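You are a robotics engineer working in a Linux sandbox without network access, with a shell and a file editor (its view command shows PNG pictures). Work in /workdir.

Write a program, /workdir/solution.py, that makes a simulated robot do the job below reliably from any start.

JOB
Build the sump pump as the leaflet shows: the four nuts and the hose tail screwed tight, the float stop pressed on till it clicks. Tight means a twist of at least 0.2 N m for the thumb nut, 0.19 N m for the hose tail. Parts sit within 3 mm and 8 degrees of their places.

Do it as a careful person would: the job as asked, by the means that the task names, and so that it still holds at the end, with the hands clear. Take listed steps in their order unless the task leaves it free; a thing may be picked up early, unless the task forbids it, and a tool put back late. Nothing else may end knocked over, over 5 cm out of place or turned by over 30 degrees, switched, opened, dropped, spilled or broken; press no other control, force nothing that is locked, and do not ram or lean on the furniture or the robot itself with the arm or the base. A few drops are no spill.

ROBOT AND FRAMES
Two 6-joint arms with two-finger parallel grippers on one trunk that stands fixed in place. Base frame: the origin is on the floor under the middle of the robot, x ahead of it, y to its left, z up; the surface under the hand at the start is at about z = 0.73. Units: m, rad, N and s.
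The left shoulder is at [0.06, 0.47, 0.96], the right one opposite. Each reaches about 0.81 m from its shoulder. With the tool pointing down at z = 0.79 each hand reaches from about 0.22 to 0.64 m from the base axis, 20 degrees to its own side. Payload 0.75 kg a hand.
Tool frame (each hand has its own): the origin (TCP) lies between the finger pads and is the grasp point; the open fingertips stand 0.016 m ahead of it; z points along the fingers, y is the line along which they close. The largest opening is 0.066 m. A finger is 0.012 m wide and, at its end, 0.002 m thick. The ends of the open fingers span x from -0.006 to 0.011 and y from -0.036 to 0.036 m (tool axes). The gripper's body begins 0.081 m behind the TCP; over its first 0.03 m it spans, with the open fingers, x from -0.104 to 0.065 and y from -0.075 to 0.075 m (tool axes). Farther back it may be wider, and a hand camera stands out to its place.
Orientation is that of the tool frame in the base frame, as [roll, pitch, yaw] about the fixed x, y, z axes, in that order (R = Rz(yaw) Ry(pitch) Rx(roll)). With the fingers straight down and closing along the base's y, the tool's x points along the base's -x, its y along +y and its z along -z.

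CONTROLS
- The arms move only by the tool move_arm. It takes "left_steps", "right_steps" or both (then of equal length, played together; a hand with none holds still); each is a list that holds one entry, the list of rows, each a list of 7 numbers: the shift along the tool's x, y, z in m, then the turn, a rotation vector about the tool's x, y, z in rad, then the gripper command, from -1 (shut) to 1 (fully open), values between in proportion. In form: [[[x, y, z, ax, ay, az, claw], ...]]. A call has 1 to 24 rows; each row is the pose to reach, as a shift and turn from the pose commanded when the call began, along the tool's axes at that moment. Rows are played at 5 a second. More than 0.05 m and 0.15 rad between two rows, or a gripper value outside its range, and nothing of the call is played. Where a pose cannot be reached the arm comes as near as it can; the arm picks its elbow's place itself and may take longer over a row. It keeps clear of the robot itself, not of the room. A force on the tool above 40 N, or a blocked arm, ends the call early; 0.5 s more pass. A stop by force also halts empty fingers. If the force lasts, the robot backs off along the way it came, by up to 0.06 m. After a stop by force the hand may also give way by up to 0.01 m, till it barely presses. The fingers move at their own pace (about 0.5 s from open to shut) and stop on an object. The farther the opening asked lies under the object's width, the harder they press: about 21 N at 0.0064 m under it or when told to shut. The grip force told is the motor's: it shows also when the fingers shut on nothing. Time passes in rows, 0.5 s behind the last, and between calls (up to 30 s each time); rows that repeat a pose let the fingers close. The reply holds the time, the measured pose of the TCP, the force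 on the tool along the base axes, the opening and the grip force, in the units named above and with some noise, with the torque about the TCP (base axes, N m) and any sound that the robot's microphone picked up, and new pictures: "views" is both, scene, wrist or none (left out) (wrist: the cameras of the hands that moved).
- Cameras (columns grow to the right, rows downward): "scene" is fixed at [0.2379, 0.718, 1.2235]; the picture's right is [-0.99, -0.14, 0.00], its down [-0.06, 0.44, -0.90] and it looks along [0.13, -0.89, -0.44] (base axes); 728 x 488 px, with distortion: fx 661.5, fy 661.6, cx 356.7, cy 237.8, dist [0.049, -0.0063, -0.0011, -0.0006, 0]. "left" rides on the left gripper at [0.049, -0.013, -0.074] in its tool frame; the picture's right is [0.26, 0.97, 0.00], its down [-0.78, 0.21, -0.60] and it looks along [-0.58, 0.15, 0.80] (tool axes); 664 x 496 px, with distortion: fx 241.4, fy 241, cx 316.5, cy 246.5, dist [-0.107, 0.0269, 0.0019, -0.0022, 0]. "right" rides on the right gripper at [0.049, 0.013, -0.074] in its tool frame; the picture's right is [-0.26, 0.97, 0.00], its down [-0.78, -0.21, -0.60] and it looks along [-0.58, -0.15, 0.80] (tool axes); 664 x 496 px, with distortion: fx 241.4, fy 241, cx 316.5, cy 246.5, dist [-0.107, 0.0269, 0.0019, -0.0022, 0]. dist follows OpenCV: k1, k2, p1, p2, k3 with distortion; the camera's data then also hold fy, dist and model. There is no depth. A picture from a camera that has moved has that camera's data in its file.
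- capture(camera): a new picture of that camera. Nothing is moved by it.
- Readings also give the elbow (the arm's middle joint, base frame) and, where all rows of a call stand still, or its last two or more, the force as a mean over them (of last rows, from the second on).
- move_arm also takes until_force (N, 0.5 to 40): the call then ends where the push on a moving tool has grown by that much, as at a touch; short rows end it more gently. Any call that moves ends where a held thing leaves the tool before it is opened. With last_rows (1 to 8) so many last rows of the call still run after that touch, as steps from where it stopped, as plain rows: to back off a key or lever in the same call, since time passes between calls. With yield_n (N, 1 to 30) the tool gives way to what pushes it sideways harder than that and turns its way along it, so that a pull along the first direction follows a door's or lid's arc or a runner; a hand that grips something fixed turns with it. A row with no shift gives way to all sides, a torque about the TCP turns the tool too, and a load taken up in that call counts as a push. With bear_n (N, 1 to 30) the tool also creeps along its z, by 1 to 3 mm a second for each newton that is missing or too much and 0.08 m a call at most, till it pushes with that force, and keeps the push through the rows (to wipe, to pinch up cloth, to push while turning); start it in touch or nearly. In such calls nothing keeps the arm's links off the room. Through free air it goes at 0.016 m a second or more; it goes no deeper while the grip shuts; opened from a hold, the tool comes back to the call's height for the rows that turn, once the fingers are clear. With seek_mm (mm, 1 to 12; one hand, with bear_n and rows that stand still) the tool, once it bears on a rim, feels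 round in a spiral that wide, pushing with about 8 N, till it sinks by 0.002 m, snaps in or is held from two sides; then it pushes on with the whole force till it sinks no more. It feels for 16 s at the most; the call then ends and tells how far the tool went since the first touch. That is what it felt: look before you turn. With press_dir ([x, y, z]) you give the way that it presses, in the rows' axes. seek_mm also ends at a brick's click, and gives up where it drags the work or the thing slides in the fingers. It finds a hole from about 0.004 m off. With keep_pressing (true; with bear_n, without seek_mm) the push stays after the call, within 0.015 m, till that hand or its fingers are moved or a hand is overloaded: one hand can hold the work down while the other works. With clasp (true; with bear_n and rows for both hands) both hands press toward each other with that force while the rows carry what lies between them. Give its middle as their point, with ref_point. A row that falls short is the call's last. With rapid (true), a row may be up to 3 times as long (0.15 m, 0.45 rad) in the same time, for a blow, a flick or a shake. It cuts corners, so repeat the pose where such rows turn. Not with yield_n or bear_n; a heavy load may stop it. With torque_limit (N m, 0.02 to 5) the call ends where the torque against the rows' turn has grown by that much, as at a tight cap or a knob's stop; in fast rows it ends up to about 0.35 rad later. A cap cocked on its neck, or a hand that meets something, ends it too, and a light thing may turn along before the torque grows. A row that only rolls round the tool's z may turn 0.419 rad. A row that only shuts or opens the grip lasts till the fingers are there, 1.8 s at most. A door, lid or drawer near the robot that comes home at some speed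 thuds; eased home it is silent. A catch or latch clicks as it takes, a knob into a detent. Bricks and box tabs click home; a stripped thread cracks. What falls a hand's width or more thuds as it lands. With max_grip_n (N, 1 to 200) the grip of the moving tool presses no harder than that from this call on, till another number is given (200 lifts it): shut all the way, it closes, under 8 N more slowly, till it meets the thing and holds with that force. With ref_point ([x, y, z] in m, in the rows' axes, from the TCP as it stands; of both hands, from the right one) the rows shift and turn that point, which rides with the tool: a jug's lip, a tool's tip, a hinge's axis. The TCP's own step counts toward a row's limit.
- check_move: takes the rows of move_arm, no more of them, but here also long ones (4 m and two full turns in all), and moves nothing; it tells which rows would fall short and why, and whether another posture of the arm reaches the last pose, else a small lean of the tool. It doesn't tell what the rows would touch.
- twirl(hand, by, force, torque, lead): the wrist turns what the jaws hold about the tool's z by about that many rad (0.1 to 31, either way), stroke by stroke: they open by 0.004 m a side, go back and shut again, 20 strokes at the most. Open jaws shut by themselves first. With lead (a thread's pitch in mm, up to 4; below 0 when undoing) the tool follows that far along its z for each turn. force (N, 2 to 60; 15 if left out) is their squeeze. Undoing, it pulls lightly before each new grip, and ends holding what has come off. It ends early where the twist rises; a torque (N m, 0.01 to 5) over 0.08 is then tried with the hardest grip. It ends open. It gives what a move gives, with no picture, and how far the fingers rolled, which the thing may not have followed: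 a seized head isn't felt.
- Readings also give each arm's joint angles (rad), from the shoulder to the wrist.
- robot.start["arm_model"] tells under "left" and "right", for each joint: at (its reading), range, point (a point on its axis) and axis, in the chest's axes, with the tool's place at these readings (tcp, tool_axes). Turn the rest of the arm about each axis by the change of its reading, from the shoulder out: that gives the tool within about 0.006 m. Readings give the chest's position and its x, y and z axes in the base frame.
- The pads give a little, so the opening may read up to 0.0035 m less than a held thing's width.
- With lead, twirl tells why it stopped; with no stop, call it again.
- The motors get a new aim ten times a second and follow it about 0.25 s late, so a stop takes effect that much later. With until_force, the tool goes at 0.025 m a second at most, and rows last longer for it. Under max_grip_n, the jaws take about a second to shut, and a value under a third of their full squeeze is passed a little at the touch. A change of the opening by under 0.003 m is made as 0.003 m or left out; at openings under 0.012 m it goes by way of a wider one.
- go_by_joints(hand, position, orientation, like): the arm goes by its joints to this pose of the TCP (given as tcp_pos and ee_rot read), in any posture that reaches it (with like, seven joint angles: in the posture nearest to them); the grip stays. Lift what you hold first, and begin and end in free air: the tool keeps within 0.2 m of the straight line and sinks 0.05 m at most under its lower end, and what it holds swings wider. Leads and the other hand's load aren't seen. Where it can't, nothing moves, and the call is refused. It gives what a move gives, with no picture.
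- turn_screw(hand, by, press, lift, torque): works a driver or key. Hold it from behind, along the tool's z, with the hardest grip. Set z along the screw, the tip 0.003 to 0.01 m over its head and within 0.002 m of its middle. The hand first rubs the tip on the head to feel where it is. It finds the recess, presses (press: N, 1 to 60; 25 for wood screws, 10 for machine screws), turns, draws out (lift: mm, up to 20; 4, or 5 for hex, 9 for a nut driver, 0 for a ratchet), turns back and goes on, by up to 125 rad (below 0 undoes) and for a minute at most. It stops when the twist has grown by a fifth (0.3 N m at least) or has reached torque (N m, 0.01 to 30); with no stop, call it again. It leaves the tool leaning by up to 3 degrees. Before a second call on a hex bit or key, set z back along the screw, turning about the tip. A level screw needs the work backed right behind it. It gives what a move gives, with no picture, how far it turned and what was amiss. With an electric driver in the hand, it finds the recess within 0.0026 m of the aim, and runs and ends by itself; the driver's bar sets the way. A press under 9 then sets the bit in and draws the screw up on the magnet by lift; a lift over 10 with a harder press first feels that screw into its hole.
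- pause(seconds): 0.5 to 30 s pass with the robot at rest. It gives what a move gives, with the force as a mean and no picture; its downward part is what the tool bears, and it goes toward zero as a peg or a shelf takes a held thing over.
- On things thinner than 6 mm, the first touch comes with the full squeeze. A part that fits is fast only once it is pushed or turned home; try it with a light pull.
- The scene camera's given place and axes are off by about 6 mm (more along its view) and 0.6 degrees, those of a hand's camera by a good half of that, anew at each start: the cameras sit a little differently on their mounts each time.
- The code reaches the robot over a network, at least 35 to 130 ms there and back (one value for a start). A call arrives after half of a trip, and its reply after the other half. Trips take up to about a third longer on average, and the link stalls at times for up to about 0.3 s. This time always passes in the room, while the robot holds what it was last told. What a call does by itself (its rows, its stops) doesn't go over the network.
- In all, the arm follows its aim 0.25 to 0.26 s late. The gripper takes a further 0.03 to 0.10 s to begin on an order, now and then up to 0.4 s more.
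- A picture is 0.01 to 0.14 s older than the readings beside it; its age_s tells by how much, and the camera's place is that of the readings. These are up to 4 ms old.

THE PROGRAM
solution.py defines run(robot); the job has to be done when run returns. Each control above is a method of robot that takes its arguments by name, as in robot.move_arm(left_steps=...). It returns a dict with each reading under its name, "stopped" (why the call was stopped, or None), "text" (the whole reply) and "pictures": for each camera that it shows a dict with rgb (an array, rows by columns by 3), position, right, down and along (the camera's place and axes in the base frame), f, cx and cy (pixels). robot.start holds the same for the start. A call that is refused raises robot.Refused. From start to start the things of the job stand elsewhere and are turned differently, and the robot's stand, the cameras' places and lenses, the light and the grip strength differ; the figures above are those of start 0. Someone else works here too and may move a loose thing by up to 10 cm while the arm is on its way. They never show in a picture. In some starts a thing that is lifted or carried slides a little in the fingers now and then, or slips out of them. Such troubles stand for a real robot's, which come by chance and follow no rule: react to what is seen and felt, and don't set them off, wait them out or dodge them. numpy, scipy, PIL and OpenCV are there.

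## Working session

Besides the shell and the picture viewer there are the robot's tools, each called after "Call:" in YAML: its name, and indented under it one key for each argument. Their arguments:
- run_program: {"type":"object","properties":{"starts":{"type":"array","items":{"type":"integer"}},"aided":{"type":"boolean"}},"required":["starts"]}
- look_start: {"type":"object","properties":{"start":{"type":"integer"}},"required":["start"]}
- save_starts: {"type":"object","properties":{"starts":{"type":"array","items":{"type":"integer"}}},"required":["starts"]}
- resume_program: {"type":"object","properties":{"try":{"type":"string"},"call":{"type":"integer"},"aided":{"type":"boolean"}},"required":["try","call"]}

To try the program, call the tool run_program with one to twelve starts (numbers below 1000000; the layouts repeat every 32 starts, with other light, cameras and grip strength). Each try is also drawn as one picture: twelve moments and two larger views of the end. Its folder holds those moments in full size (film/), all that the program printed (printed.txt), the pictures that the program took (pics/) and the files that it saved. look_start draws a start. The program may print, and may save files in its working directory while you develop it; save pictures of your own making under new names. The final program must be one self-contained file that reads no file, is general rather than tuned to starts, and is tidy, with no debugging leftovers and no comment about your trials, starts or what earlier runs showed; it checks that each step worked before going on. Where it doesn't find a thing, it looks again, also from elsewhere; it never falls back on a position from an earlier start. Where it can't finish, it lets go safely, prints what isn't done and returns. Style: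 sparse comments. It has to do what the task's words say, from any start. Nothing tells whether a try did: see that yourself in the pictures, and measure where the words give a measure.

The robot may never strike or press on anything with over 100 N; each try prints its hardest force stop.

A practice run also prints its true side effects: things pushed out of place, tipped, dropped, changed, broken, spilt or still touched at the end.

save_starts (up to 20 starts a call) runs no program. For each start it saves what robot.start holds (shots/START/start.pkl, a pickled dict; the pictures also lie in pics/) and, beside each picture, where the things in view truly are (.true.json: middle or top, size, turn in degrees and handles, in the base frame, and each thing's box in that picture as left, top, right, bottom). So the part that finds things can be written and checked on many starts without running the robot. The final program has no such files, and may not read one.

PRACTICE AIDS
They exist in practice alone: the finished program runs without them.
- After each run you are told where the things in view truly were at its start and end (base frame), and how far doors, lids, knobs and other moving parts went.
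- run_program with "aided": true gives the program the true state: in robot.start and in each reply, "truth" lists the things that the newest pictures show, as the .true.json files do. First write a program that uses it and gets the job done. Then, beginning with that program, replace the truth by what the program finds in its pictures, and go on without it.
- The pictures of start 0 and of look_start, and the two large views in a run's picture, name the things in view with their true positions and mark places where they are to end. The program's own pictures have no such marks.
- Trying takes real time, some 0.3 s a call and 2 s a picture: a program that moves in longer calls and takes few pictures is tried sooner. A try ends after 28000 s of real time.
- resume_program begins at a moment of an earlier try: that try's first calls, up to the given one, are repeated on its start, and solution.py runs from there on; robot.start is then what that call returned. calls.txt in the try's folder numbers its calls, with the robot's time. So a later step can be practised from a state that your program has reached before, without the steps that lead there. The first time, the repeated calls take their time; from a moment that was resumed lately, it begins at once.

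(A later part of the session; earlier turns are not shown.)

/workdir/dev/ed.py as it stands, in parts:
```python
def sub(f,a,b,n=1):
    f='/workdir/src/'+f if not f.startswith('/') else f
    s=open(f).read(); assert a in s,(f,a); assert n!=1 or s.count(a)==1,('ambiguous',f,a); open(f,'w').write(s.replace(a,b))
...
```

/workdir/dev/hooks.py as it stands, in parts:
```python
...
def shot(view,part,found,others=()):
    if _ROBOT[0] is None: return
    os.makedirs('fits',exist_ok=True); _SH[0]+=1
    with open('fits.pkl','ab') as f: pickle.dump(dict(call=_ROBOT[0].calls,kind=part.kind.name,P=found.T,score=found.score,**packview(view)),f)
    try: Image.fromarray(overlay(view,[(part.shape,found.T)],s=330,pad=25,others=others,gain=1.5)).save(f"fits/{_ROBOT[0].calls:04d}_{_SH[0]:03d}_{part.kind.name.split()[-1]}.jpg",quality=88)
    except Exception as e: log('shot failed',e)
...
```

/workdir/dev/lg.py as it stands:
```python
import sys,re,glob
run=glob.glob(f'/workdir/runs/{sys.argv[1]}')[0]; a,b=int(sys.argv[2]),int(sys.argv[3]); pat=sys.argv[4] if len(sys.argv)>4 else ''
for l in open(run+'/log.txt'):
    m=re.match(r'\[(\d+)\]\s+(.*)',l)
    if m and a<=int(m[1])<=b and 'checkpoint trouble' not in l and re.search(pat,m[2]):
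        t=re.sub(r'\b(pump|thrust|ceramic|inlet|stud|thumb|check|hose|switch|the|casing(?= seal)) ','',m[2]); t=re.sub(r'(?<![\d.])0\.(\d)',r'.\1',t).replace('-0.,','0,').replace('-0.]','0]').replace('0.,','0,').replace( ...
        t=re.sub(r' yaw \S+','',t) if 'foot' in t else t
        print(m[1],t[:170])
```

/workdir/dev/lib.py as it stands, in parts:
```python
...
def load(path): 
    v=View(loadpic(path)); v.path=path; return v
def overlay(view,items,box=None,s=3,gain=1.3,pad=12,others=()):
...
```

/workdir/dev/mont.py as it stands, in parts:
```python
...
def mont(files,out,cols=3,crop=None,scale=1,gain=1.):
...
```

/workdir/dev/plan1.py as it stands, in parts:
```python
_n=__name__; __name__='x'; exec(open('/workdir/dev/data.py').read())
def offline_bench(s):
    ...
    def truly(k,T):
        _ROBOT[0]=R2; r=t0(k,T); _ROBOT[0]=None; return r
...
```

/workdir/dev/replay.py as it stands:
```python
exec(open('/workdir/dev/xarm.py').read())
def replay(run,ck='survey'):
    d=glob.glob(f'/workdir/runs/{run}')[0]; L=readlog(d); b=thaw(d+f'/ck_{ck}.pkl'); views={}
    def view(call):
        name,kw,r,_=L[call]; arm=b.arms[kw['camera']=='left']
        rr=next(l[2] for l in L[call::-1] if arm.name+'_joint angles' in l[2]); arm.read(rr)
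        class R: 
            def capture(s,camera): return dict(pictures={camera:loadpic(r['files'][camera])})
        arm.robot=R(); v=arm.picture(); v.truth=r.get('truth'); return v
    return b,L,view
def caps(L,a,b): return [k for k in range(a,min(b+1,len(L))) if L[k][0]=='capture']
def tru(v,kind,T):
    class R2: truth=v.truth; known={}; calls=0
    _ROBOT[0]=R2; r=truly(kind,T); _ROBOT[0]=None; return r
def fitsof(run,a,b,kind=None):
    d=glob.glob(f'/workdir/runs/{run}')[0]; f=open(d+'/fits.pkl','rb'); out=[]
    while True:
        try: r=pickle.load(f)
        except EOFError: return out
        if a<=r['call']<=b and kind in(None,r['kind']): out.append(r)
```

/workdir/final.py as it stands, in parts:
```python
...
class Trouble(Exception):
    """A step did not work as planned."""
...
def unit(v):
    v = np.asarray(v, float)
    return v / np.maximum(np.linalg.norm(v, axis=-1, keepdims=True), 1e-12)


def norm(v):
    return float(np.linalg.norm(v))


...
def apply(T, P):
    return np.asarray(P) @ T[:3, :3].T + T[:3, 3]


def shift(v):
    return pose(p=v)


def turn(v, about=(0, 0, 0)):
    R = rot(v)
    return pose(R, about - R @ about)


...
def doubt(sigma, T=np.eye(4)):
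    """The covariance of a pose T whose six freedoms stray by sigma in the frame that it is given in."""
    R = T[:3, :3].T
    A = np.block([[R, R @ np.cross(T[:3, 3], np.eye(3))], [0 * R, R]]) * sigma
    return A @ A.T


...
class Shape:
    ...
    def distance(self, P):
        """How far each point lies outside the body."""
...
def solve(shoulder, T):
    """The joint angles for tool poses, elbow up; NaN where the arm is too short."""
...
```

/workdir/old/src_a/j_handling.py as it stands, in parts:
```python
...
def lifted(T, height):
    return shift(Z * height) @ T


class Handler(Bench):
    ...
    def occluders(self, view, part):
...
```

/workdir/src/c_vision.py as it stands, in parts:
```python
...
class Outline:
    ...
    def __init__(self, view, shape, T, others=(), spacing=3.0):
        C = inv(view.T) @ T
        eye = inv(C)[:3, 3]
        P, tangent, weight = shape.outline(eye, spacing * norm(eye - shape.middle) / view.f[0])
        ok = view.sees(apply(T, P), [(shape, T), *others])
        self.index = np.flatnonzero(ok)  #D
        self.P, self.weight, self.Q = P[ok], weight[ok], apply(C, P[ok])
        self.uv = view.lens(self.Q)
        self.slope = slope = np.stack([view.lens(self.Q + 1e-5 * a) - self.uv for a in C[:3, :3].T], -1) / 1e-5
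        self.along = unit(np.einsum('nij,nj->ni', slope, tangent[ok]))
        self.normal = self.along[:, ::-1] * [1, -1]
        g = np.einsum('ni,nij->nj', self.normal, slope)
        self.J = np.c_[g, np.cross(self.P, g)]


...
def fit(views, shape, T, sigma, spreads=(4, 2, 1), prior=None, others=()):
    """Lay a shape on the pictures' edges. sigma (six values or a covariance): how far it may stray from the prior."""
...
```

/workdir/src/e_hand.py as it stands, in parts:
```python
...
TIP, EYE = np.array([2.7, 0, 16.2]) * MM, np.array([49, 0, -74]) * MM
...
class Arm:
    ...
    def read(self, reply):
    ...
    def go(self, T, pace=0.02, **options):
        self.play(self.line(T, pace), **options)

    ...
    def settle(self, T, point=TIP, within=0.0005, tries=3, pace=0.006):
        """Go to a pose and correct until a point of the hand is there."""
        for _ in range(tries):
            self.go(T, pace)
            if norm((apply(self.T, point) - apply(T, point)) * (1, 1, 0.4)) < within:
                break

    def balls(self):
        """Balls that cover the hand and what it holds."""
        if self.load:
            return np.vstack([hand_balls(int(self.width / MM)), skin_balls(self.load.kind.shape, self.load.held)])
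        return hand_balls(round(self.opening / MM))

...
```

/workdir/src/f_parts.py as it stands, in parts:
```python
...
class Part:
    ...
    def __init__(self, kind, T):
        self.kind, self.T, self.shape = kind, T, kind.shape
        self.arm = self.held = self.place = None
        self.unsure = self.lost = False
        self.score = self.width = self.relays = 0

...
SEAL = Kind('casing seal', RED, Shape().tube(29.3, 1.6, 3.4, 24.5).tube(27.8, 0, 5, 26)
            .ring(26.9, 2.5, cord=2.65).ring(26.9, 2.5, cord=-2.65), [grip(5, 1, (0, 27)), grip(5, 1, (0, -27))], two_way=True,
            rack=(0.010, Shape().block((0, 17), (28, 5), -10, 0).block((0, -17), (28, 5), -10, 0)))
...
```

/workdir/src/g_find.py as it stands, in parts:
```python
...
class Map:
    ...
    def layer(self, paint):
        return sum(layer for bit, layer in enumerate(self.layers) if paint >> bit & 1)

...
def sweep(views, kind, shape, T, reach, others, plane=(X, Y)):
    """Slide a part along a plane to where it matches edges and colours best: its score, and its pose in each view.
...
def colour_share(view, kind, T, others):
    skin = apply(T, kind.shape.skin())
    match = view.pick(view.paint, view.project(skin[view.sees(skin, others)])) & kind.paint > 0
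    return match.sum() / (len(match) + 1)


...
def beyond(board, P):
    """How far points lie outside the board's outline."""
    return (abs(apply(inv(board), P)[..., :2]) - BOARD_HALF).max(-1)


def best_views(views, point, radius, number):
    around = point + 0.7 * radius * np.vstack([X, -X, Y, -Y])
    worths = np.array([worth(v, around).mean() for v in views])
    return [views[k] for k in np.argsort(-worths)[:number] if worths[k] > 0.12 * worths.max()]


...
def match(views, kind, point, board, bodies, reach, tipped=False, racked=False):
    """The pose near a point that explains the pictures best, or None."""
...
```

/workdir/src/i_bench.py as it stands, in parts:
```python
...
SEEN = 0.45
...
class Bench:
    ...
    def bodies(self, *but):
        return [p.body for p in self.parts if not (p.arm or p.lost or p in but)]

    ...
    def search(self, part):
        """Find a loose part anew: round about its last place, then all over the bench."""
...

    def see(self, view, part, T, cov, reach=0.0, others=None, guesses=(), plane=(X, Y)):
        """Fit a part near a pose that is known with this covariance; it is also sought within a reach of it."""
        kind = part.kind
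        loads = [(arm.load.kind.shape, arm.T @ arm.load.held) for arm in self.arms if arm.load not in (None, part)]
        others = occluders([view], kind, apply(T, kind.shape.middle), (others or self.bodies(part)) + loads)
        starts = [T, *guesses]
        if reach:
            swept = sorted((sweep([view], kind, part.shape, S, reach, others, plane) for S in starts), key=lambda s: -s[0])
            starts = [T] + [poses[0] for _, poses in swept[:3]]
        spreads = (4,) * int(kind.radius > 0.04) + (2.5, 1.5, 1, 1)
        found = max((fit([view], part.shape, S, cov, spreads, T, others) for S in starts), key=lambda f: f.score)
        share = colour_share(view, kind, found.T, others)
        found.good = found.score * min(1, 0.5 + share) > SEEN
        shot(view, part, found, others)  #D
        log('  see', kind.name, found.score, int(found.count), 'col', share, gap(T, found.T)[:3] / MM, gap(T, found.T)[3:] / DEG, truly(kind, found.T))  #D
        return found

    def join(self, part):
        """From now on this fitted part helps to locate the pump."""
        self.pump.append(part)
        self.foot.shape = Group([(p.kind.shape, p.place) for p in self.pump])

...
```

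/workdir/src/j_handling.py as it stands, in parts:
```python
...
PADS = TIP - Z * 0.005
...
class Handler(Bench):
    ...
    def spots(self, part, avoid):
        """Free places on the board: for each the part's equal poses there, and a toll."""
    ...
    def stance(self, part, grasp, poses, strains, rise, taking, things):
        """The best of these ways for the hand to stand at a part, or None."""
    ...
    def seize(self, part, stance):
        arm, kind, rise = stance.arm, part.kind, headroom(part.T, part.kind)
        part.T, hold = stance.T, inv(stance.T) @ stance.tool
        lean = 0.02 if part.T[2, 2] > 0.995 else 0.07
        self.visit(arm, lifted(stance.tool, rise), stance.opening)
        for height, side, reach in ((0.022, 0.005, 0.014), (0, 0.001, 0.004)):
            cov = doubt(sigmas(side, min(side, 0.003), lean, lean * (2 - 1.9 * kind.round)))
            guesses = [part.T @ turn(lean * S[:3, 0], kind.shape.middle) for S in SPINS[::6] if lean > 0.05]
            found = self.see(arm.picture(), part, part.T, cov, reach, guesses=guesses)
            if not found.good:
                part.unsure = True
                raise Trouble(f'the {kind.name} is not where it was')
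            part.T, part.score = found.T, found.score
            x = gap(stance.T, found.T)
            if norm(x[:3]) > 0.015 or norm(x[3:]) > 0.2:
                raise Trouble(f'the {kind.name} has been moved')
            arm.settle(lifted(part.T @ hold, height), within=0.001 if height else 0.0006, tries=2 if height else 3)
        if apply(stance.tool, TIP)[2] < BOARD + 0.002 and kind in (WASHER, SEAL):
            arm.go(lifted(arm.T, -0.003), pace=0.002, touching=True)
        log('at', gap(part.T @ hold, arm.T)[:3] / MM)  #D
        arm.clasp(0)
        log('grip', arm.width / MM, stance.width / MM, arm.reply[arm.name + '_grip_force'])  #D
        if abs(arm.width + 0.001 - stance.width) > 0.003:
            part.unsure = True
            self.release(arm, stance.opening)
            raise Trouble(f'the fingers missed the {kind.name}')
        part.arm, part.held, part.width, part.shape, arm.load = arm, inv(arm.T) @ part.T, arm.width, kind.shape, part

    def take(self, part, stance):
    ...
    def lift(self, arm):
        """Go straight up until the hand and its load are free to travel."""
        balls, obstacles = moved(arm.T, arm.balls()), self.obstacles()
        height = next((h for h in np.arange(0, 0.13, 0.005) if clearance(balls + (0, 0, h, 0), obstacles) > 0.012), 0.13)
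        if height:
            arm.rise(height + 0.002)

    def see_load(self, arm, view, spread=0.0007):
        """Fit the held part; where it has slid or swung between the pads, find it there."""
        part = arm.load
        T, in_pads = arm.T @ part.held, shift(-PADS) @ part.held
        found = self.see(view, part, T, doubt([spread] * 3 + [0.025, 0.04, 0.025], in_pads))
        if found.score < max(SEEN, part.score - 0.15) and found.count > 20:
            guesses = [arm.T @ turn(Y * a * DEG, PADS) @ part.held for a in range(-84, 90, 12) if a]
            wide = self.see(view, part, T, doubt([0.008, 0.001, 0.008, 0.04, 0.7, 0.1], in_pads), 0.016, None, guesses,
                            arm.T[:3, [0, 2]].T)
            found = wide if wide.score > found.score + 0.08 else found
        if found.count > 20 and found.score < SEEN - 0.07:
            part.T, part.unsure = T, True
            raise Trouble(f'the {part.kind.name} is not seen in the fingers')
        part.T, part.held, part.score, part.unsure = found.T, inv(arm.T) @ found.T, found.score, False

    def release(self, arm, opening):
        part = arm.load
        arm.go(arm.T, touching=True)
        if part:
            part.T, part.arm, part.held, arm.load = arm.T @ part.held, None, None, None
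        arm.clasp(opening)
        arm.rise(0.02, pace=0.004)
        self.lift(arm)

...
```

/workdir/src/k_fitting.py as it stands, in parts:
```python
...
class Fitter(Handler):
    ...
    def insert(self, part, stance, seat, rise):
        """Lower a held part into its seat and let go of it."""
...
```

View /tmp/m.png

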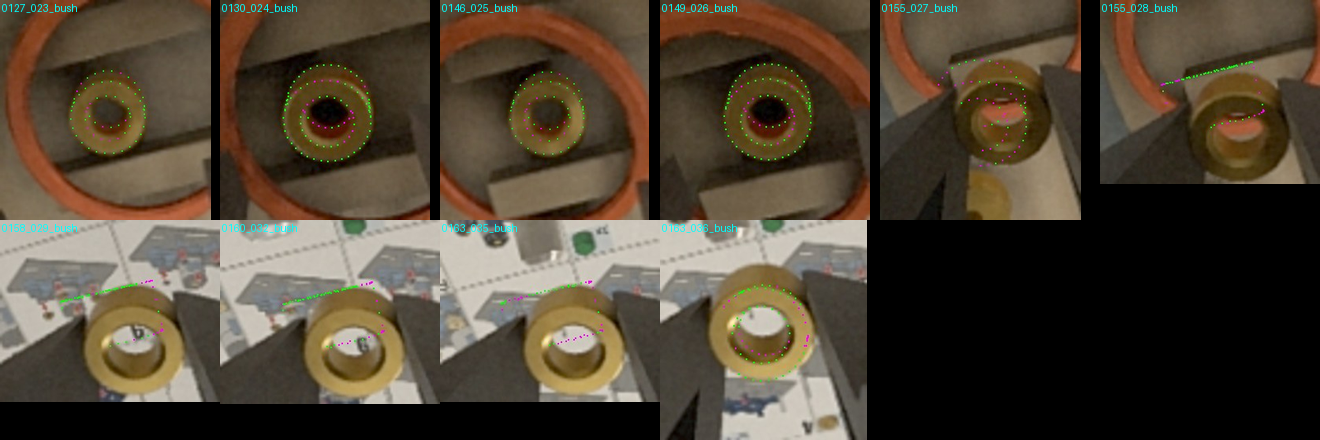

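```bash
cd /workdir; export OMP_NUM_THREADS=1 OPENBLAS_NUM_THREADS=1; python3 - <<'E'
import glob,re,collections,numpy as np
D=collections.defaultdict(list)
for run in sorted(glob.glob('runs/041_*')):
    for l in open(run+'/log.txt'):
        m=re.search(r'see (.*?) ([\d.]+) (\d+) col ([\d.]+) .*err (\S+?),(\S+?),(\S+) tilt (\S+)/(\d+)',l)
        if m and float(m[2])>0.45 and np.linalg.norm([float(m[k]) for k in(5,6,7)])<8: D[m[1]].append((float(m[2]),int(m[3]),float(m[4])))
for k,v in D.items():
    v=np.array(v); print(k,len(v),'score',np.percentile(v[:,0],[5,50]).round(2),'count',np.percentile(v[:,1],[5,50]).round(),'col',np.percentile(v[:,2],[0,2,10,50]).round(2))
E
for s in 34 36 40 45 56 61; do echo $s; grep -h "see casing seal\|CHECK casing seal" runs/041_start$s/log.txt | head -9| awk '{print $1,$5,$6,$10,$(NF-2),$NF}' | tr '\n' ';'; echo; done; python3 dev/lg.py 041_start56 274 312 | cut -c1-130
```

```text
inlet screen 96 score [0.5  0.67] count [178. 266.] col [0.45 0.52 0.58 0.96]
pump foot 672 score [0.55 0.66] count [163. 466.] col [0.3  0.4  0.54 0.82]
pump casing 166 score [0.53 0.73] count [ 41. 636.] col [0.78 0.82 0.9  0.96]
ceramic shaft 117 score [0.55 0.71] count [17. 44.] col [0.85 0.88 0.92 0.99]
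casing seal 66 score [0.51 0.81] count [119. 130.] col [0.74 0.76 0.92 0.99]
pump motor 52 score [0.56 0.67] count [497. 590.] col [0.37 0.46 0.58 0.74]
stud washer 222 score [0.51 0.73] count [35. 43.] col [0.4  0.5  0.78 0.96]
thumb nut 119 score [0.74 0.82] count [67. 77.] col [0.19 0.36 0.83 0.95]
check valve 101 score [0.58 0.73] count [15. 48.] col [0.78 0.8  0.91 0.96]
switch float 31 score [0.64 0.75] count [142. 186.] col [0.98 0.98 0.98 1.  ]
thrust bush 99 score [0.53 0.68] count [29. 52.] col [0.65 0.72 0.79 0.9 ]
impeller 74 score [0.67 0.77] count [109. 142.] col [0.24 0.3  0.62 0.92]
34
[293] 0.79 141 [-0.3,0.4,0.] 4.9,10.5,-0.1 0.7/0;[296] 0.73 176 [0.2,0.2,-0.] 4.9,10.7,-0.2 0.8/0;[302] 0.87 126 [-0.8,-0.4,-0.2] 4.6,10.8,-1.4 1.1/1;[304] 0.87 126 [0.1,-0.1,0.] 3.0,7.6,-1.2 0.3/1;[307] 0.90 126 [0.,-0.,-0.] 2.9,7.4,-0.9 0.3/1;[310] 0.82 122 [-0.1,-0.1,-0.] 2.8,8.0,-0.5 0.4/1;[318] 0.69 123 [0.1,-0.8,-0.] 3.1,7.7,-0.5 1.3/1;[323] 0.71 124 [0.2,1.2,-0.] 2.8,7.8,1.2 1.2/4;[323] True [-1.4,0.8,3.9]  True [0.2,1.2,-0.];
36
[267] 0.81 164 [-0.1,0.4,0.] -5.4,-2.0,1.4 0.5/0;[270] 0.76 187 [0.6,-0.1,0.] -5.8,-2.4,2.0 0.4/0;[276] 0.81 137 [-1.2,0.2,-0.5] -5.7,-2.5,1.8 1.2/1;[278] 0.81 137 [0.3,0.8,0.2] -4.2,-1.9,1.3 1.3/1;[281] 0.80 136 [0.,-0.,-0.] -4.0,-1.9,0.5 0.3/0;[284] 0.80 131 [0.,-0.,-0.] -4.5,-1.9,0.9 0.3/0;[293] 0.68 131 [-1.,-0.3,-0.5] -3.7,-2.6,1.0 1.1/2;[298] 0.73 182 [-3.2,0.,-0.] -3.6,-1.6,0.2 3.6/5;[298] True [0.2,-1.4,3.3]  True [-3.2,0.,-0.];
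40
[265] 0.77 142 [-0.1,-0.1,0.] -1.3,2.7,1.0 0.5/0;[267] 0.68 180 [-0.1,0.2,-0.] -1.5,2.9,1.3 0.4/0;[273] 0.86 119 [-1.6,-0.1,-0.] -1.8,2.5,0.3 2.0/3;[275] 0.88 119 [-0.1,0.2,-0.] -1.8,0.8,0.4 0.2/1;[278] 0.88 119 [-0.,-0.,-0.] -1.4,0.7,0.9 0.2/1;[281] 0.86 119 [0.,0.1,-0.] -2.5,1.3,0.6 0.2/0;[290] 0.67 113 [-0.4,-1.8,-0.1] -1.2,0.5,0.8 2.6/2;[290] 0.66 114 [-1.4,-2.6,-0.] -0.7,0.4,-0.2 3.7/2;[295] 0.67 122 [-0.1,-1.5,0.] -2.3,1.5,0.7 1.5/4;
45
[318] 0.80 153 [-0.1,0.2,-0.] 3.0,2.8,1.6 0.2/0;[320] 0.78 185 [0.1,0.3,-0.] 2.9,2.6,1.5 0.5/0;[325] 0.86 148 [1.7,-0.2,-0.2] 2.7,2.0,0.2 1.4/1;[327] 0.89 148 [0.4,0.6,-0.] 1.9,1.0,-0.0 0.9/0;[330] 0.88 148 [-0.1,0.1,0.] 2.3,1.2,0.2 0.3/1;[333] 0.87 144 [0.2,-0.4,0.1] 1.9,0.2,-0.2 0.2/1;[340] 0.77 142 [0.2,1.2,0.] 2.1,0.5,0.8 1.2/1;[345] 0.75 130 [1.6,1.1,0.] 1.7,1.7,1.4 2.1/0;[345] True [-0.5,0.2,1.2]  True [1.6,1.1,0.];
56
[275] 0.82 168 [0.3,0.5,-0.] -6.0,-0.4,0.3 0.6/0;[278] 0.79 190 [0.2,-0.3,0.] -5.8,-0.5,-0.3 0.6/0;[284] 0.46 129 [-0.1,1.9,-0.1] -5.5,0.7,-3.1 2.8/7;[284] 0.48 130 [-0.,2.3,1.1] -5.9,0.4,-2.7 3.2/7;[286] 0.50 130 [-0.3,0.3,-0.7] -5.2,-1.1,-2.5 0.5/7;[289] 0.47 131 [0.1,0.,-0.2] -5.5,-0.9,-2.3 0.5/7;[292] 0.54 130 [0.4,0.8,-0.3] -5.5,-0.8,-1.7 1.7/7;[300] 0.43 128 [0.7,0.9,-1.] -6.3,-1.3,-2.2 1.2/8;[300] 0.51 196 [2.5,-6.9,-2.4] -9.4,-1.6,5.6 7.5/8;
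61
[298] 0.82 137 [-0.1,0.3,0.] -2.2,2.3,0.4 0.3/0;[301] 0.83 179 [-0.2,-0.4,-0.] -2.2,2.2,0.7 0.2/0;[307] 0.84 127 [1.4,-0.2,-0.3] -2.0,2.1,-0.6 1.4/1;[309] 0.85 127 [0.3,0.5,0.1] -1.7,0.4,-0.8 0.6/1;[312] 0.85 127 [0.1,-0.1,0.] -1.8,0.5,-0.8 0.5/1;[315] 0.84 127 [-0.,-0.,-0.] -1.3,0.7,-0.0 0.2/1;[323] 0.79 125 [0.3,1.1,0.] -1.4,0.4,-0.1 1.0/1;[328] 0.79 126 [0.9,-0.6,0.] -1.2,0.5,0.9 1.2/4;[328] True [1.4,-0.5,3.1]  True [0.9,-0.6,0.];
275 see seal .82 168 col 1.00 [1.7,-.5,0] [.3,.5,0] e -6.0,-.4,.3 tilt .6/0
278 see seal .79 190 col 1.00 [-.1,-.3,-.6] [.2,-.3,0.] e -5.8,-.5,-.3 tilt .6/0
281 at [.3,.7,.2]
282 grip 4.00 5.00 32.50
284 see seal .46 129 col .74 [-.5,1.7,1.2] [-.1,1.9,-.1] e -5.5,.7,-3.1 tilt 2.8/7
284 see seal .48 130 col .75 [-1.,2.,1.5] [0,2.3,1.1] e -5.9,.4,-2.7 tilt 3.2/7
284 PLAN seal .0 direct take - put right .0 at [487.4,27.4,827.3] grasp 26 lean 26 w 4
286 see seal .50 130 col .80 [-.7,.1,.6] [-.3,.3,-.7] e -5.2,-1.1,-2.5 tilt .5/7
286 see foot .71 714 col .51 [-.3,-1.,0.] [-.4,0,0] e -4.5,-1.6,.0 tilt .4/0
286 see casing .73 523 col .94 [0,.1,0] [0,0,-.1] e -4.4,-1.3,-1.0 tilt .4/0 yaw -91/-91.0
289 see seal .47 131 col .81 [-.2,.1,.2] [.1,0,-.2] e -5.5,-.9,-2.3 tilt .5/7
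289 see foot .70 949 col .51 [.2,-.4,.2] [0,-.1,0.] e -4.9,-1.8,.3 tilt .4/0
289 see casing .72 686 col .92 [0,0,0] [0,0,0.] e -4.7,-1.5,-.7 tilt .4/0 yaw -90/-91.0
292 see seal .54 130 col .80 [-.3,.3,0.] [.4,.8,-.3] e -5.5,-.8,-1.7 tilt 1.7/7
292 see foot .68 826 col .45 [-.3,.3,.3] [0,-.1,-.1] e -4.6,-1.4,.6 tilt .4/0
292 see casing .67 565 col .94 [0,-.1,0.] [0,0,0.] e -4.6,-1.1,-.3 tilt .4/0 yaw -91/-91.0
294 start [0,-.3,11.] [-.1,0,-.1]
295 lower 7.95 [-1.2,1.,7.3] [-1.0,-1.4,1.2]
296 lower 4.95 [.9,-.9,6.2] [-1.0,-1.5,1.0]
297 lower 1.95 [.2,-.8,3.6] [-.1,-.2,2.9]
298 lower .00 [.6,-.9,3.3] [-.2,-.8,3.6]
299 lower .00 [.8,-1.1,2.7] [.4,.2,4.0]
300 see seal .43 128 col .80 [-1.,-.5,-.2] [.7,.9,-1.] e -6.3,-1.3,-2.2 tilt 1.2/8
300 see seal .51 196 col .82 [-3.,1.6,7.6] [2.5,-6.9,-2.4] e -9.4,-1.6,5.6 tilt 7.5/8
300 left 1.73 [-2.3,.5,10.2] [2.5,-7.4,-2.4]
300 TROUBLE seal does not go in
301 PLAN seal 1.5 direct take - put right 1.5 at [486.9,28.,826.9] grasp 20 lean 20 w 4
303 see seal .61 194 col .88 [-.3,.8,-.3] [-2.7,-1.4,-.2] e -9.8,-2.6,5.5 tilt 2.6/8
303 see foot .73 920 col .51 [-.4,-.2,.2] [-.3,-.1,.1] e -4.9,-1.1,.2 tilt .3/0
303 see casing .72 679 col .93 [0,0,0] [0,0,0.] e -4.7,-1.7,-.7 tilt .3/0 yaw -90/-90.0
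306 see seal .62 194 col .92 [0,0,-.3] [-.2,.8,-.1] e -9.9,-2.6,5.8 tilt 1.1/5
306 see foot .74 840 col .47 [.8,-1.,-.1] [-.2,-.2,.1] e -5.8,-1.7,.1 tilt .6/0
306 see casing .71 629 col .93 [0,0,0.] [0,0,0.] e -5.6,-2.3,-.7 tilt .6/0 yaw -90/-90.0
309 see seal .60 200 col .90 [.4,-.4,-.6] [.2,-.3,.4] e -9.4,-1.8,5.5 tilt .8/5
309 see foot .69 701 col .41 [-.9,.8,.3] [.1,.2,-.1] e -5.1,-.9,.4 tilt .4/0
309 see casing .66 511 col .93 [0,-.1,0.] [0,0,0.] e -5.0,-1.6,-.5 tilt .4/0 yaw -90/-90.0
310 !! right stopped in row 1 (right hand): held thing left tool; commanded pose is now measured one
310 TROUBLE right arm: stopped in row 1 (right hand): held thing left tool; commanded pose is now measured one
```

```bash
cd /workdir; export OMP_NUM_THREADS=1 OPENBLAS_NUM_THREADS=1; cat > /tmp/e4.py <<'E'
import sys; sys.path.insert(0,'/workdir/dev')
from ed import *
sub('c_vision.py','''        self.along = unit(np.einsum('nij,nj->ni', slope, tangent[ok]))
''','''        along = np.einsum('nij,nj->ni', slope, tangent[ok])
        self.weight *= np.minimum(1, 1.5 * np.linalg.norm(along, axis=1) * self.Q[:, 2] / view.f[0])
        self.along = unit(along)
''')
between('i_bench.py','    def see(self, view, part, T, cov','    def join(','''    def see(self, view, part, T, cov, reach=0.0, others=None, guesses=(), plane=(X, Y)):
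        """Fit a part near a pose that is known with this covariance; it is also sought within a reach of it."""
        kind = part.kind
        loads = [(arm.load.kind.shape, arm.T @ arm.load.held) for arm in self.arms if arm.load not in (None, part)]
        others = occluders([view], kind, apply(T, kind.shape.middle), (others or self.bodies(part)) + loads)
        starts = [T, *guesses]
        if reach:
            straight, *turned = (sweep([view], kind, part.shape, S, reach, others, plane) for S in starts)
            starts = [T] + [poses[0] for _, poses in [straight] + sorted(turned, key=lambda s: -s[0])[:4]]
        spreads = (4,) * int(kind.radius > 0.04) + (2.5, 1.5, 1, 1)
        fits = [fit([view], part.shape, S, cov, spreads, T, others) for S in starts]
        for f in fits:
            x = gap(T, f.T)
            f.score *= min(1, 0.6 + colour_share(view, kind, f.T, others))
            f.good, f.gain = f.score > SEEN, (f.count + 10) * (f.score - 0.3) - min(x @ np.linalg.solve(cov, x), 8)
        found = max(fits, key=lambda f: f.gain)
        shot(view, part, found, others)  #D
        log('  see', kind.name, found.score, int(found.count), 'col', colour_share(view, kind, found.T, others), gap(T, found.T)[:3] / MM, gap(T, found.T)[3:] / DEG, truly(kind, found.T))  #D
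        return found

''')
between('j_handling.py','    def see_load(self, arm, view','    def release(','''    def see_load(self, arm, view, spread=0.0007):
        """Fit the held part; where it has slid or swung between the pads, find it there."""
        part = arm.load
        T, in_pads, droop = arm.T @ part.held, shift(-PADS) @ part.held, 0.1 if part.kind is SEAL else 0.025
        swings = [X * a for a in (-0.24, -0.16, -0.08, 0.08, 0.16, 0.24) if part.kind is SEAL]
        found = self.see(view, part, T, doubt([spread] * 3 + [droop, 0.04, 0.025], in_pads),
                         guesses=[arm.T @ turn(v, PADS) @ part.held for v in swings])
        if found.score < max(SEEN + 0.05, part.score - 0.12) and found.count > 15:
            swings += [Y * a * DEG for a in range(-84, 90, 12) if a]
            wide = self.see(view, part, T, doubt([0.007, 0.0012, 0.007, 2 * droop, 0.5, 0.1], in_pads), 0.016, None,
                            [arm.T @ part.taken] + [arm.T @ turn(v, PADS) @ part.held for v in swings], arm.T[:3, [0, 2]].T)
            between = apply(inv(wide.T) @ arm.T, PADS + np.outer(np.linspace(-0.5, 0.5, 15) * arm.width, Y))
            if wide.score > found.score + 0.06 and part.kind.shape.distance(between).min() < 0.007:
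                found = wide
        if found.count > 15 and found.score < SEEN - 0.07:
            part.T, part.unsure = T, True
            raise Trouble(f'the {part.kind.name} is not seen in the fingers')
        part.T, part.held, part.unsure = found.T, inv(arm.T) @ found.T, False
        part.score = max(found.score, part.score - 0.04)

''')
sub('j_handling.py','''        part.arm, part.held, part.width, part.shape, arm.load = arm, inv(arm.T) @ part.T, arm.width, kind.shape, part
''','''        part.arm, part.width, part.shape, arm.load = arm, arm.width, kind.shape, part
        part.held = part.taken = inv(arm.T) @ part.T
''')
sub('f_parts.py','self.arm = self.held = self.place = None','self.arm = self.held = self.taken = self.place = None')
sub('j_handling.py','''            arm.settle(lifted(part.T @ hold, height), within=0.001 if height else 0.0006, tries=2 if height else 3)
''','''            if height:
                arm.settle(lifted(part.T @ hold, height), within=0.001, tries=2)
        if not arm.descend(part.T @ hold):
            self.release(arm, stance.opening)
            raise Trouble(f'something is in the way of the fingers at the {kind.name}')
''')
sub('e_hand.py','''    def balls(self):''','''    def descend(self, T):
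        """Settle at a pose just below; False if the fingers are held up on the way."""
        lag = self.lag.copy()
        self.go(T, 0.006)
        log('  descend', gap(T, self.T)[:3] / MM)  #D
        for bound in (0.006, 0.0035):
            if norm(gap(T, self.T)[:3]) > bound:
                self.lag = lag
                return False
            if bound > 0.004 and norm((apply(self.T, TIP) - apply(T, TIP)) * (1, 1, 0.4)) > 0.0006:
                self.settle(T, within=0.0006, tries=2)
        return True

    def balls(self):''')
E
python3 /tmp/e4.py; grep -h "\] at " runs/04[01]_*/log.txt | python3 -c "
import sys,numpy as np,re
d=np.array([eval(l.split(' at ')[1]) for l in sys.stdin]); n=np.linalg.norm(d,axis=1); print(len(n),np.percentile(n,[50,90,95,98]),np.sort(n)[-12:])"
cat dev/plan1.py; python3 dev/lg.py 041_start43 0 70 found | cut -c1-120
```

```text
233 [1.06301458 2.64410179 3.95447711 6.55089488] [ 3.96736688  4.08166633  4.37035468  4.54972527  6.08358447  6.0844063
  6.16279158  7.2408563   7.72010363  8.29759001  8.49293824 11.04988688]
_n=__name__; __name__='x'; exec(open('/workdir/dev/data.py').read())
def offline_bench(s):
    path=f'/tmp/bench{s}.pkl'
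    d,V=loadrun(s); E=[(p['n'],unpack(RUNS[s],p)) for p in d['early']]
    R=FakeRobot(pickle.load(open(f'/workdir/shots/{s}/start.pkl','rb'))); R.Refused=KeyError; b=Fitter(R)
    for a in b.arms: a.wood=wood_colour([v for m,v in E if m==a.name],d['foot']); a.robot=None
    for v in V: v.arm=b.arms[v.name=='left']
    b.foot=Part(FOOT,d['foot']); b.foot.place=np.eye(4); b.parts=[b.foot]; b.join(b.foot)
    class R2: truth=d['things']; known={}; calls=0
    global truly
    t0=truly
    def truly(k,T):
        _ROBOT[0]=R2; r=t0(k,T); _ROBOT[0]=None; return r
    b.identify(V); truly=t0
    with open(path,'wb') as f: _P(f).dump((0,{k:v for k,v in b.__dict__.items() if k!='troubles'}))
    return b
if _n=='__main__':
  for s in map(int,sys.argv[1:]):
    t=time.time(); print('== start',s); offline_bench(s); print('time',time.time()-t)
54 found casing .74 [588.8,340.6,765.9] .75 False e 1.2,-2.5,1.8 tilt .8/0 yaw -91/-92.0
54 found motor .69 [625.3,-323.1,780.] .29 False e .3,-1.1,-1.0 tilt .3/0 yaw 178/177.0
54 found float .74 [510.6,-138.5,759.6] .23 False e -1.4,-1.5,-.4 tilt .2/0
54 found seal .74 [584.9,-187.6,752.8] .19 False e -2.1,-1.6,-1.2 tilt .2/0
54 found valve .68 [363.,312.4,759.1] .09 False e .0,-1.6,.1 tilt .1/0
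54 found float stop .63 [500.8,-51.5,749.9] .15 False 
54 found nut .79 [563.9,-44.3,747.9] .31 False e 107.9,401.7,6.9 tilt .3/50
54 found nut .72 [455.8,-447.3,741.5] 52.84 True e -.2,-1.3,.5 tilt 52.8/50
54 found nut .71 [397.5,-199.9,748.] .11 False e 94.5,184.1,5.0 tilt .1/90
54 found nut .69 [301.7,-386.9,742.6] 88.18 True e -1.3,-2.9,-.4 tilt 88.2/90
54 found impeller .41 [332.3,149.7,764.8] .96 True e -271.7,256.7,.8 tilt 1.0/0
54 found screen .63 [517.4,168.9,751.3] .27 False e .4,-1.1,1.3 tilt .3/0
54 found washer .79 [391.9,188.5,750.9] .01 False e -.1,.5,-.1 tilt .0/0
54 found washer .78 [447.4,134.,751.] .02 False e .4,-2.0,-.0 tilt .0/0
54 found washer .77 [446.8,186.3,750.9] .01 False e -.2,-1.7,-.1 tilt .0/0
54 found washer .75 [392.2,136.1,750.8] .04 False e .2,.1,-.2 tilt .0/0
54 found tail .32 [283.1,-172.5,748.8] 104.72 True 
54 found bush .59 [354.8,-230.4,745.5] .05 True e -.2,-1.4,-.5 tilt .0/0
54 found shaft .66 [590.5,21.1,778.4] .26 False e -1.5,-2.9,-.6 tilt .3/0
```

```bash
cd /workdir; export OMP_NUM_THREADS=1 OPENBLAS_NUM_THREADS=1; python3 - <<'E'
import glob,re,numpy as np
for run in sorted(glob.glob('runs/04[01]_*')):
    L=open(run+'/log.txt').read().split('\n')
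    for k,l in enumerate(L):
        if '] at ' in l and np.linalg.norm(eval(l.split(' at ')[1]))>2.9:
            print(run[5:],l,'|',L[k+1].split('] ')[1][:17],'|',re.sub(r'col \S+','',L[k+2].split('] ')[1])[:60])
E
cat > /tmp/v4.py <<'E'
exec(open('/workdir/dev/replay.py').read())
b,L,view=replay('041_start43','survey')
V=[view(k) for k in caps(L,24,54)]; print(len(V))
chart=Map(V); bodies=[p.body for p in b.parts if p.kind in(FOOT,CASING,MOTOR,FLOAT,SEAL,VALVE,STOP,NUT)]
allowed=beyond(b.board,GRID)<0.065
for shape,T in bodies: allowed&=shape.distance(apply(inv(T),GRID.reshape(-1,3))).reshape(allowed.shape)>0.005
print(chart.spots(IMPELLER,allowed)[:14]*1e3)
P=np.array([.604,-.107,.76])
m=match(V,IMPELLER,P,b.board,bodies,0.02); print(m and (m.score,m.gain,m.middle))
ims=[overlay(v,[(IMPELLER.shape,shift((.603,-.109,BOARD)))],s=330,pad=35) for v in best_views(V,P,.02,3)]
for v in best_views(V,P,.02,3): print(colour_share(v,IMPELLER,shift((.603,-.109,BOARD)),[]))
lay=chart.layer(GREY)[::-1,::-1]; ims.append(np.uint8(np.clip(np.dstack([lay[...,0],lay[...,1]*3,lay[...,1]*0]),0,1)*255))
mont(ims,'/tmp/m.png',4)
E
python3 /tmp/v4.py
```

```text
040_start31 [63] at [0.9,-0.6,3.1] | grip 51.90 49.20  | TROUBLE the fingers missed the pump foot
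041_start34 [80] at [3.,-0.8,2.1] | grip 6.50 8.00 33 |   see ceramic shaft 0.69 54  [-0.7,-0.7,-0.2
041_start34 [1021] at [3.7,-0.6,1.3] | grip 8.40 9.60 33 |   see check valve 0.66 20  [-0.7,-0.3,-0.2
041_start36 [114] at [2.1,0.3,2.] | grip 56.60 57.80  |   see inlet screen 0.52 278  [1.4,-0.,0.7
041_start37 [63] at [3.,-0.7,3.1] | grip 6.70 8.00 33 |   see ceramic shaft 0.76 36  [3.,0.1,0.9
041_start37 [133] at [-0.5,-6.1,-9.2] | grip 0.00 16.80 2 | TROUBLE the fingers missed the thrust bush
041_start40 [64] at [2.8,-0.1,5.4] | grip 6.60 8.00 33 |   see ceramic shaft 0.79 32  [1.2,0.6,0.6
041_start43 [761] at [1.9,3.5,-4.6] | grip 24.40 25.50  |   see thumb nut 0.78 70  [-0.1,2.9,0.3
041_start43 [952] at [-3.,0.7,-1.4] | grip 24.20 25.50  |   see thumb nut 0.86 77  [0.1,-0.,0.1
041_start44 [67] at [7.,-0.3,4.8] | grip 6.40 8.00 32 |   see ceramic shaft 0.63 44  [0.9,0.3,0.3
041_start47 [63] at [0.9,-1.5,4.2] | grip 51.80 52.60  |   see pump foot 0.74 380  [-0.1,0.2,-0.
041_start55 [563] at [-1.1,-0.8,-3.] | grip 16.50 17.80  |   see stud washer 0.61 42  [0.4,-0.2,0.5
041_start55 [1183] at [2.1,0.,3.5] | grip 41.10 41.00  |   see hose tail 0.39 255  [2.6,-1.,0.9
041_start59 [63] at [5.5,0.3,4.7] | grip 6.30 8.00 32 |   see ceramic shaft 0.69 49  [2.4,0.1,0.1
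041_start59 [142] at [-4.2,-1.,-6.4] | grip 15.00 16.80  |   see thrust bush 0.24 67  [0.3,-1.1,-0.1
041_start59 [172] at [-2.2,0.1,-8.] |    !! right stopp | TROUBLE the right arm: stopped in row 1 (right hand): the fo
041_start61 [63] at [4.1,0.1,4.6] | grip 6.20 8.00 32 |   see ceramic shaft 0.43 39  [-0.8,0.5,-0.4
041_start61 [95] at [3.1,1.4,2.] | grip 56.80 57.80  |   see inlet screen 0.48 282  [1.2,2.2,-0.2
041_start61 [1359] at [-1.5,-0.4,-3.4] | grip 16.80 17.80  |   see float stop 0.66 45  [0.7,-1.1,0.1
15
[[ 330.  152.  747.]
 [ 650. -388.  747.]
 [ 294. -160.  747.]
 [ 686. -196.  747.]
 [ 320. -428.  747.]
 [ 630. -436.  747.]
 [ 682.  222.  747.]
 [ 318.  360.  747.]
 [ 658.  296.  747.]
 [ 544.  404.  747.]
 [ 650.  392.  747.]
 [ 464. -472.  747.]
 [ 574.  400.  747.]
 [ 592. -468.  747.]]
(np.float64(0.712433852825492), np.float64(109.6833178432154), array([ 0.6 , -0.11,  0.76]))
0.5427927927927928
0.4767932489451477
0.5886075949367089
```

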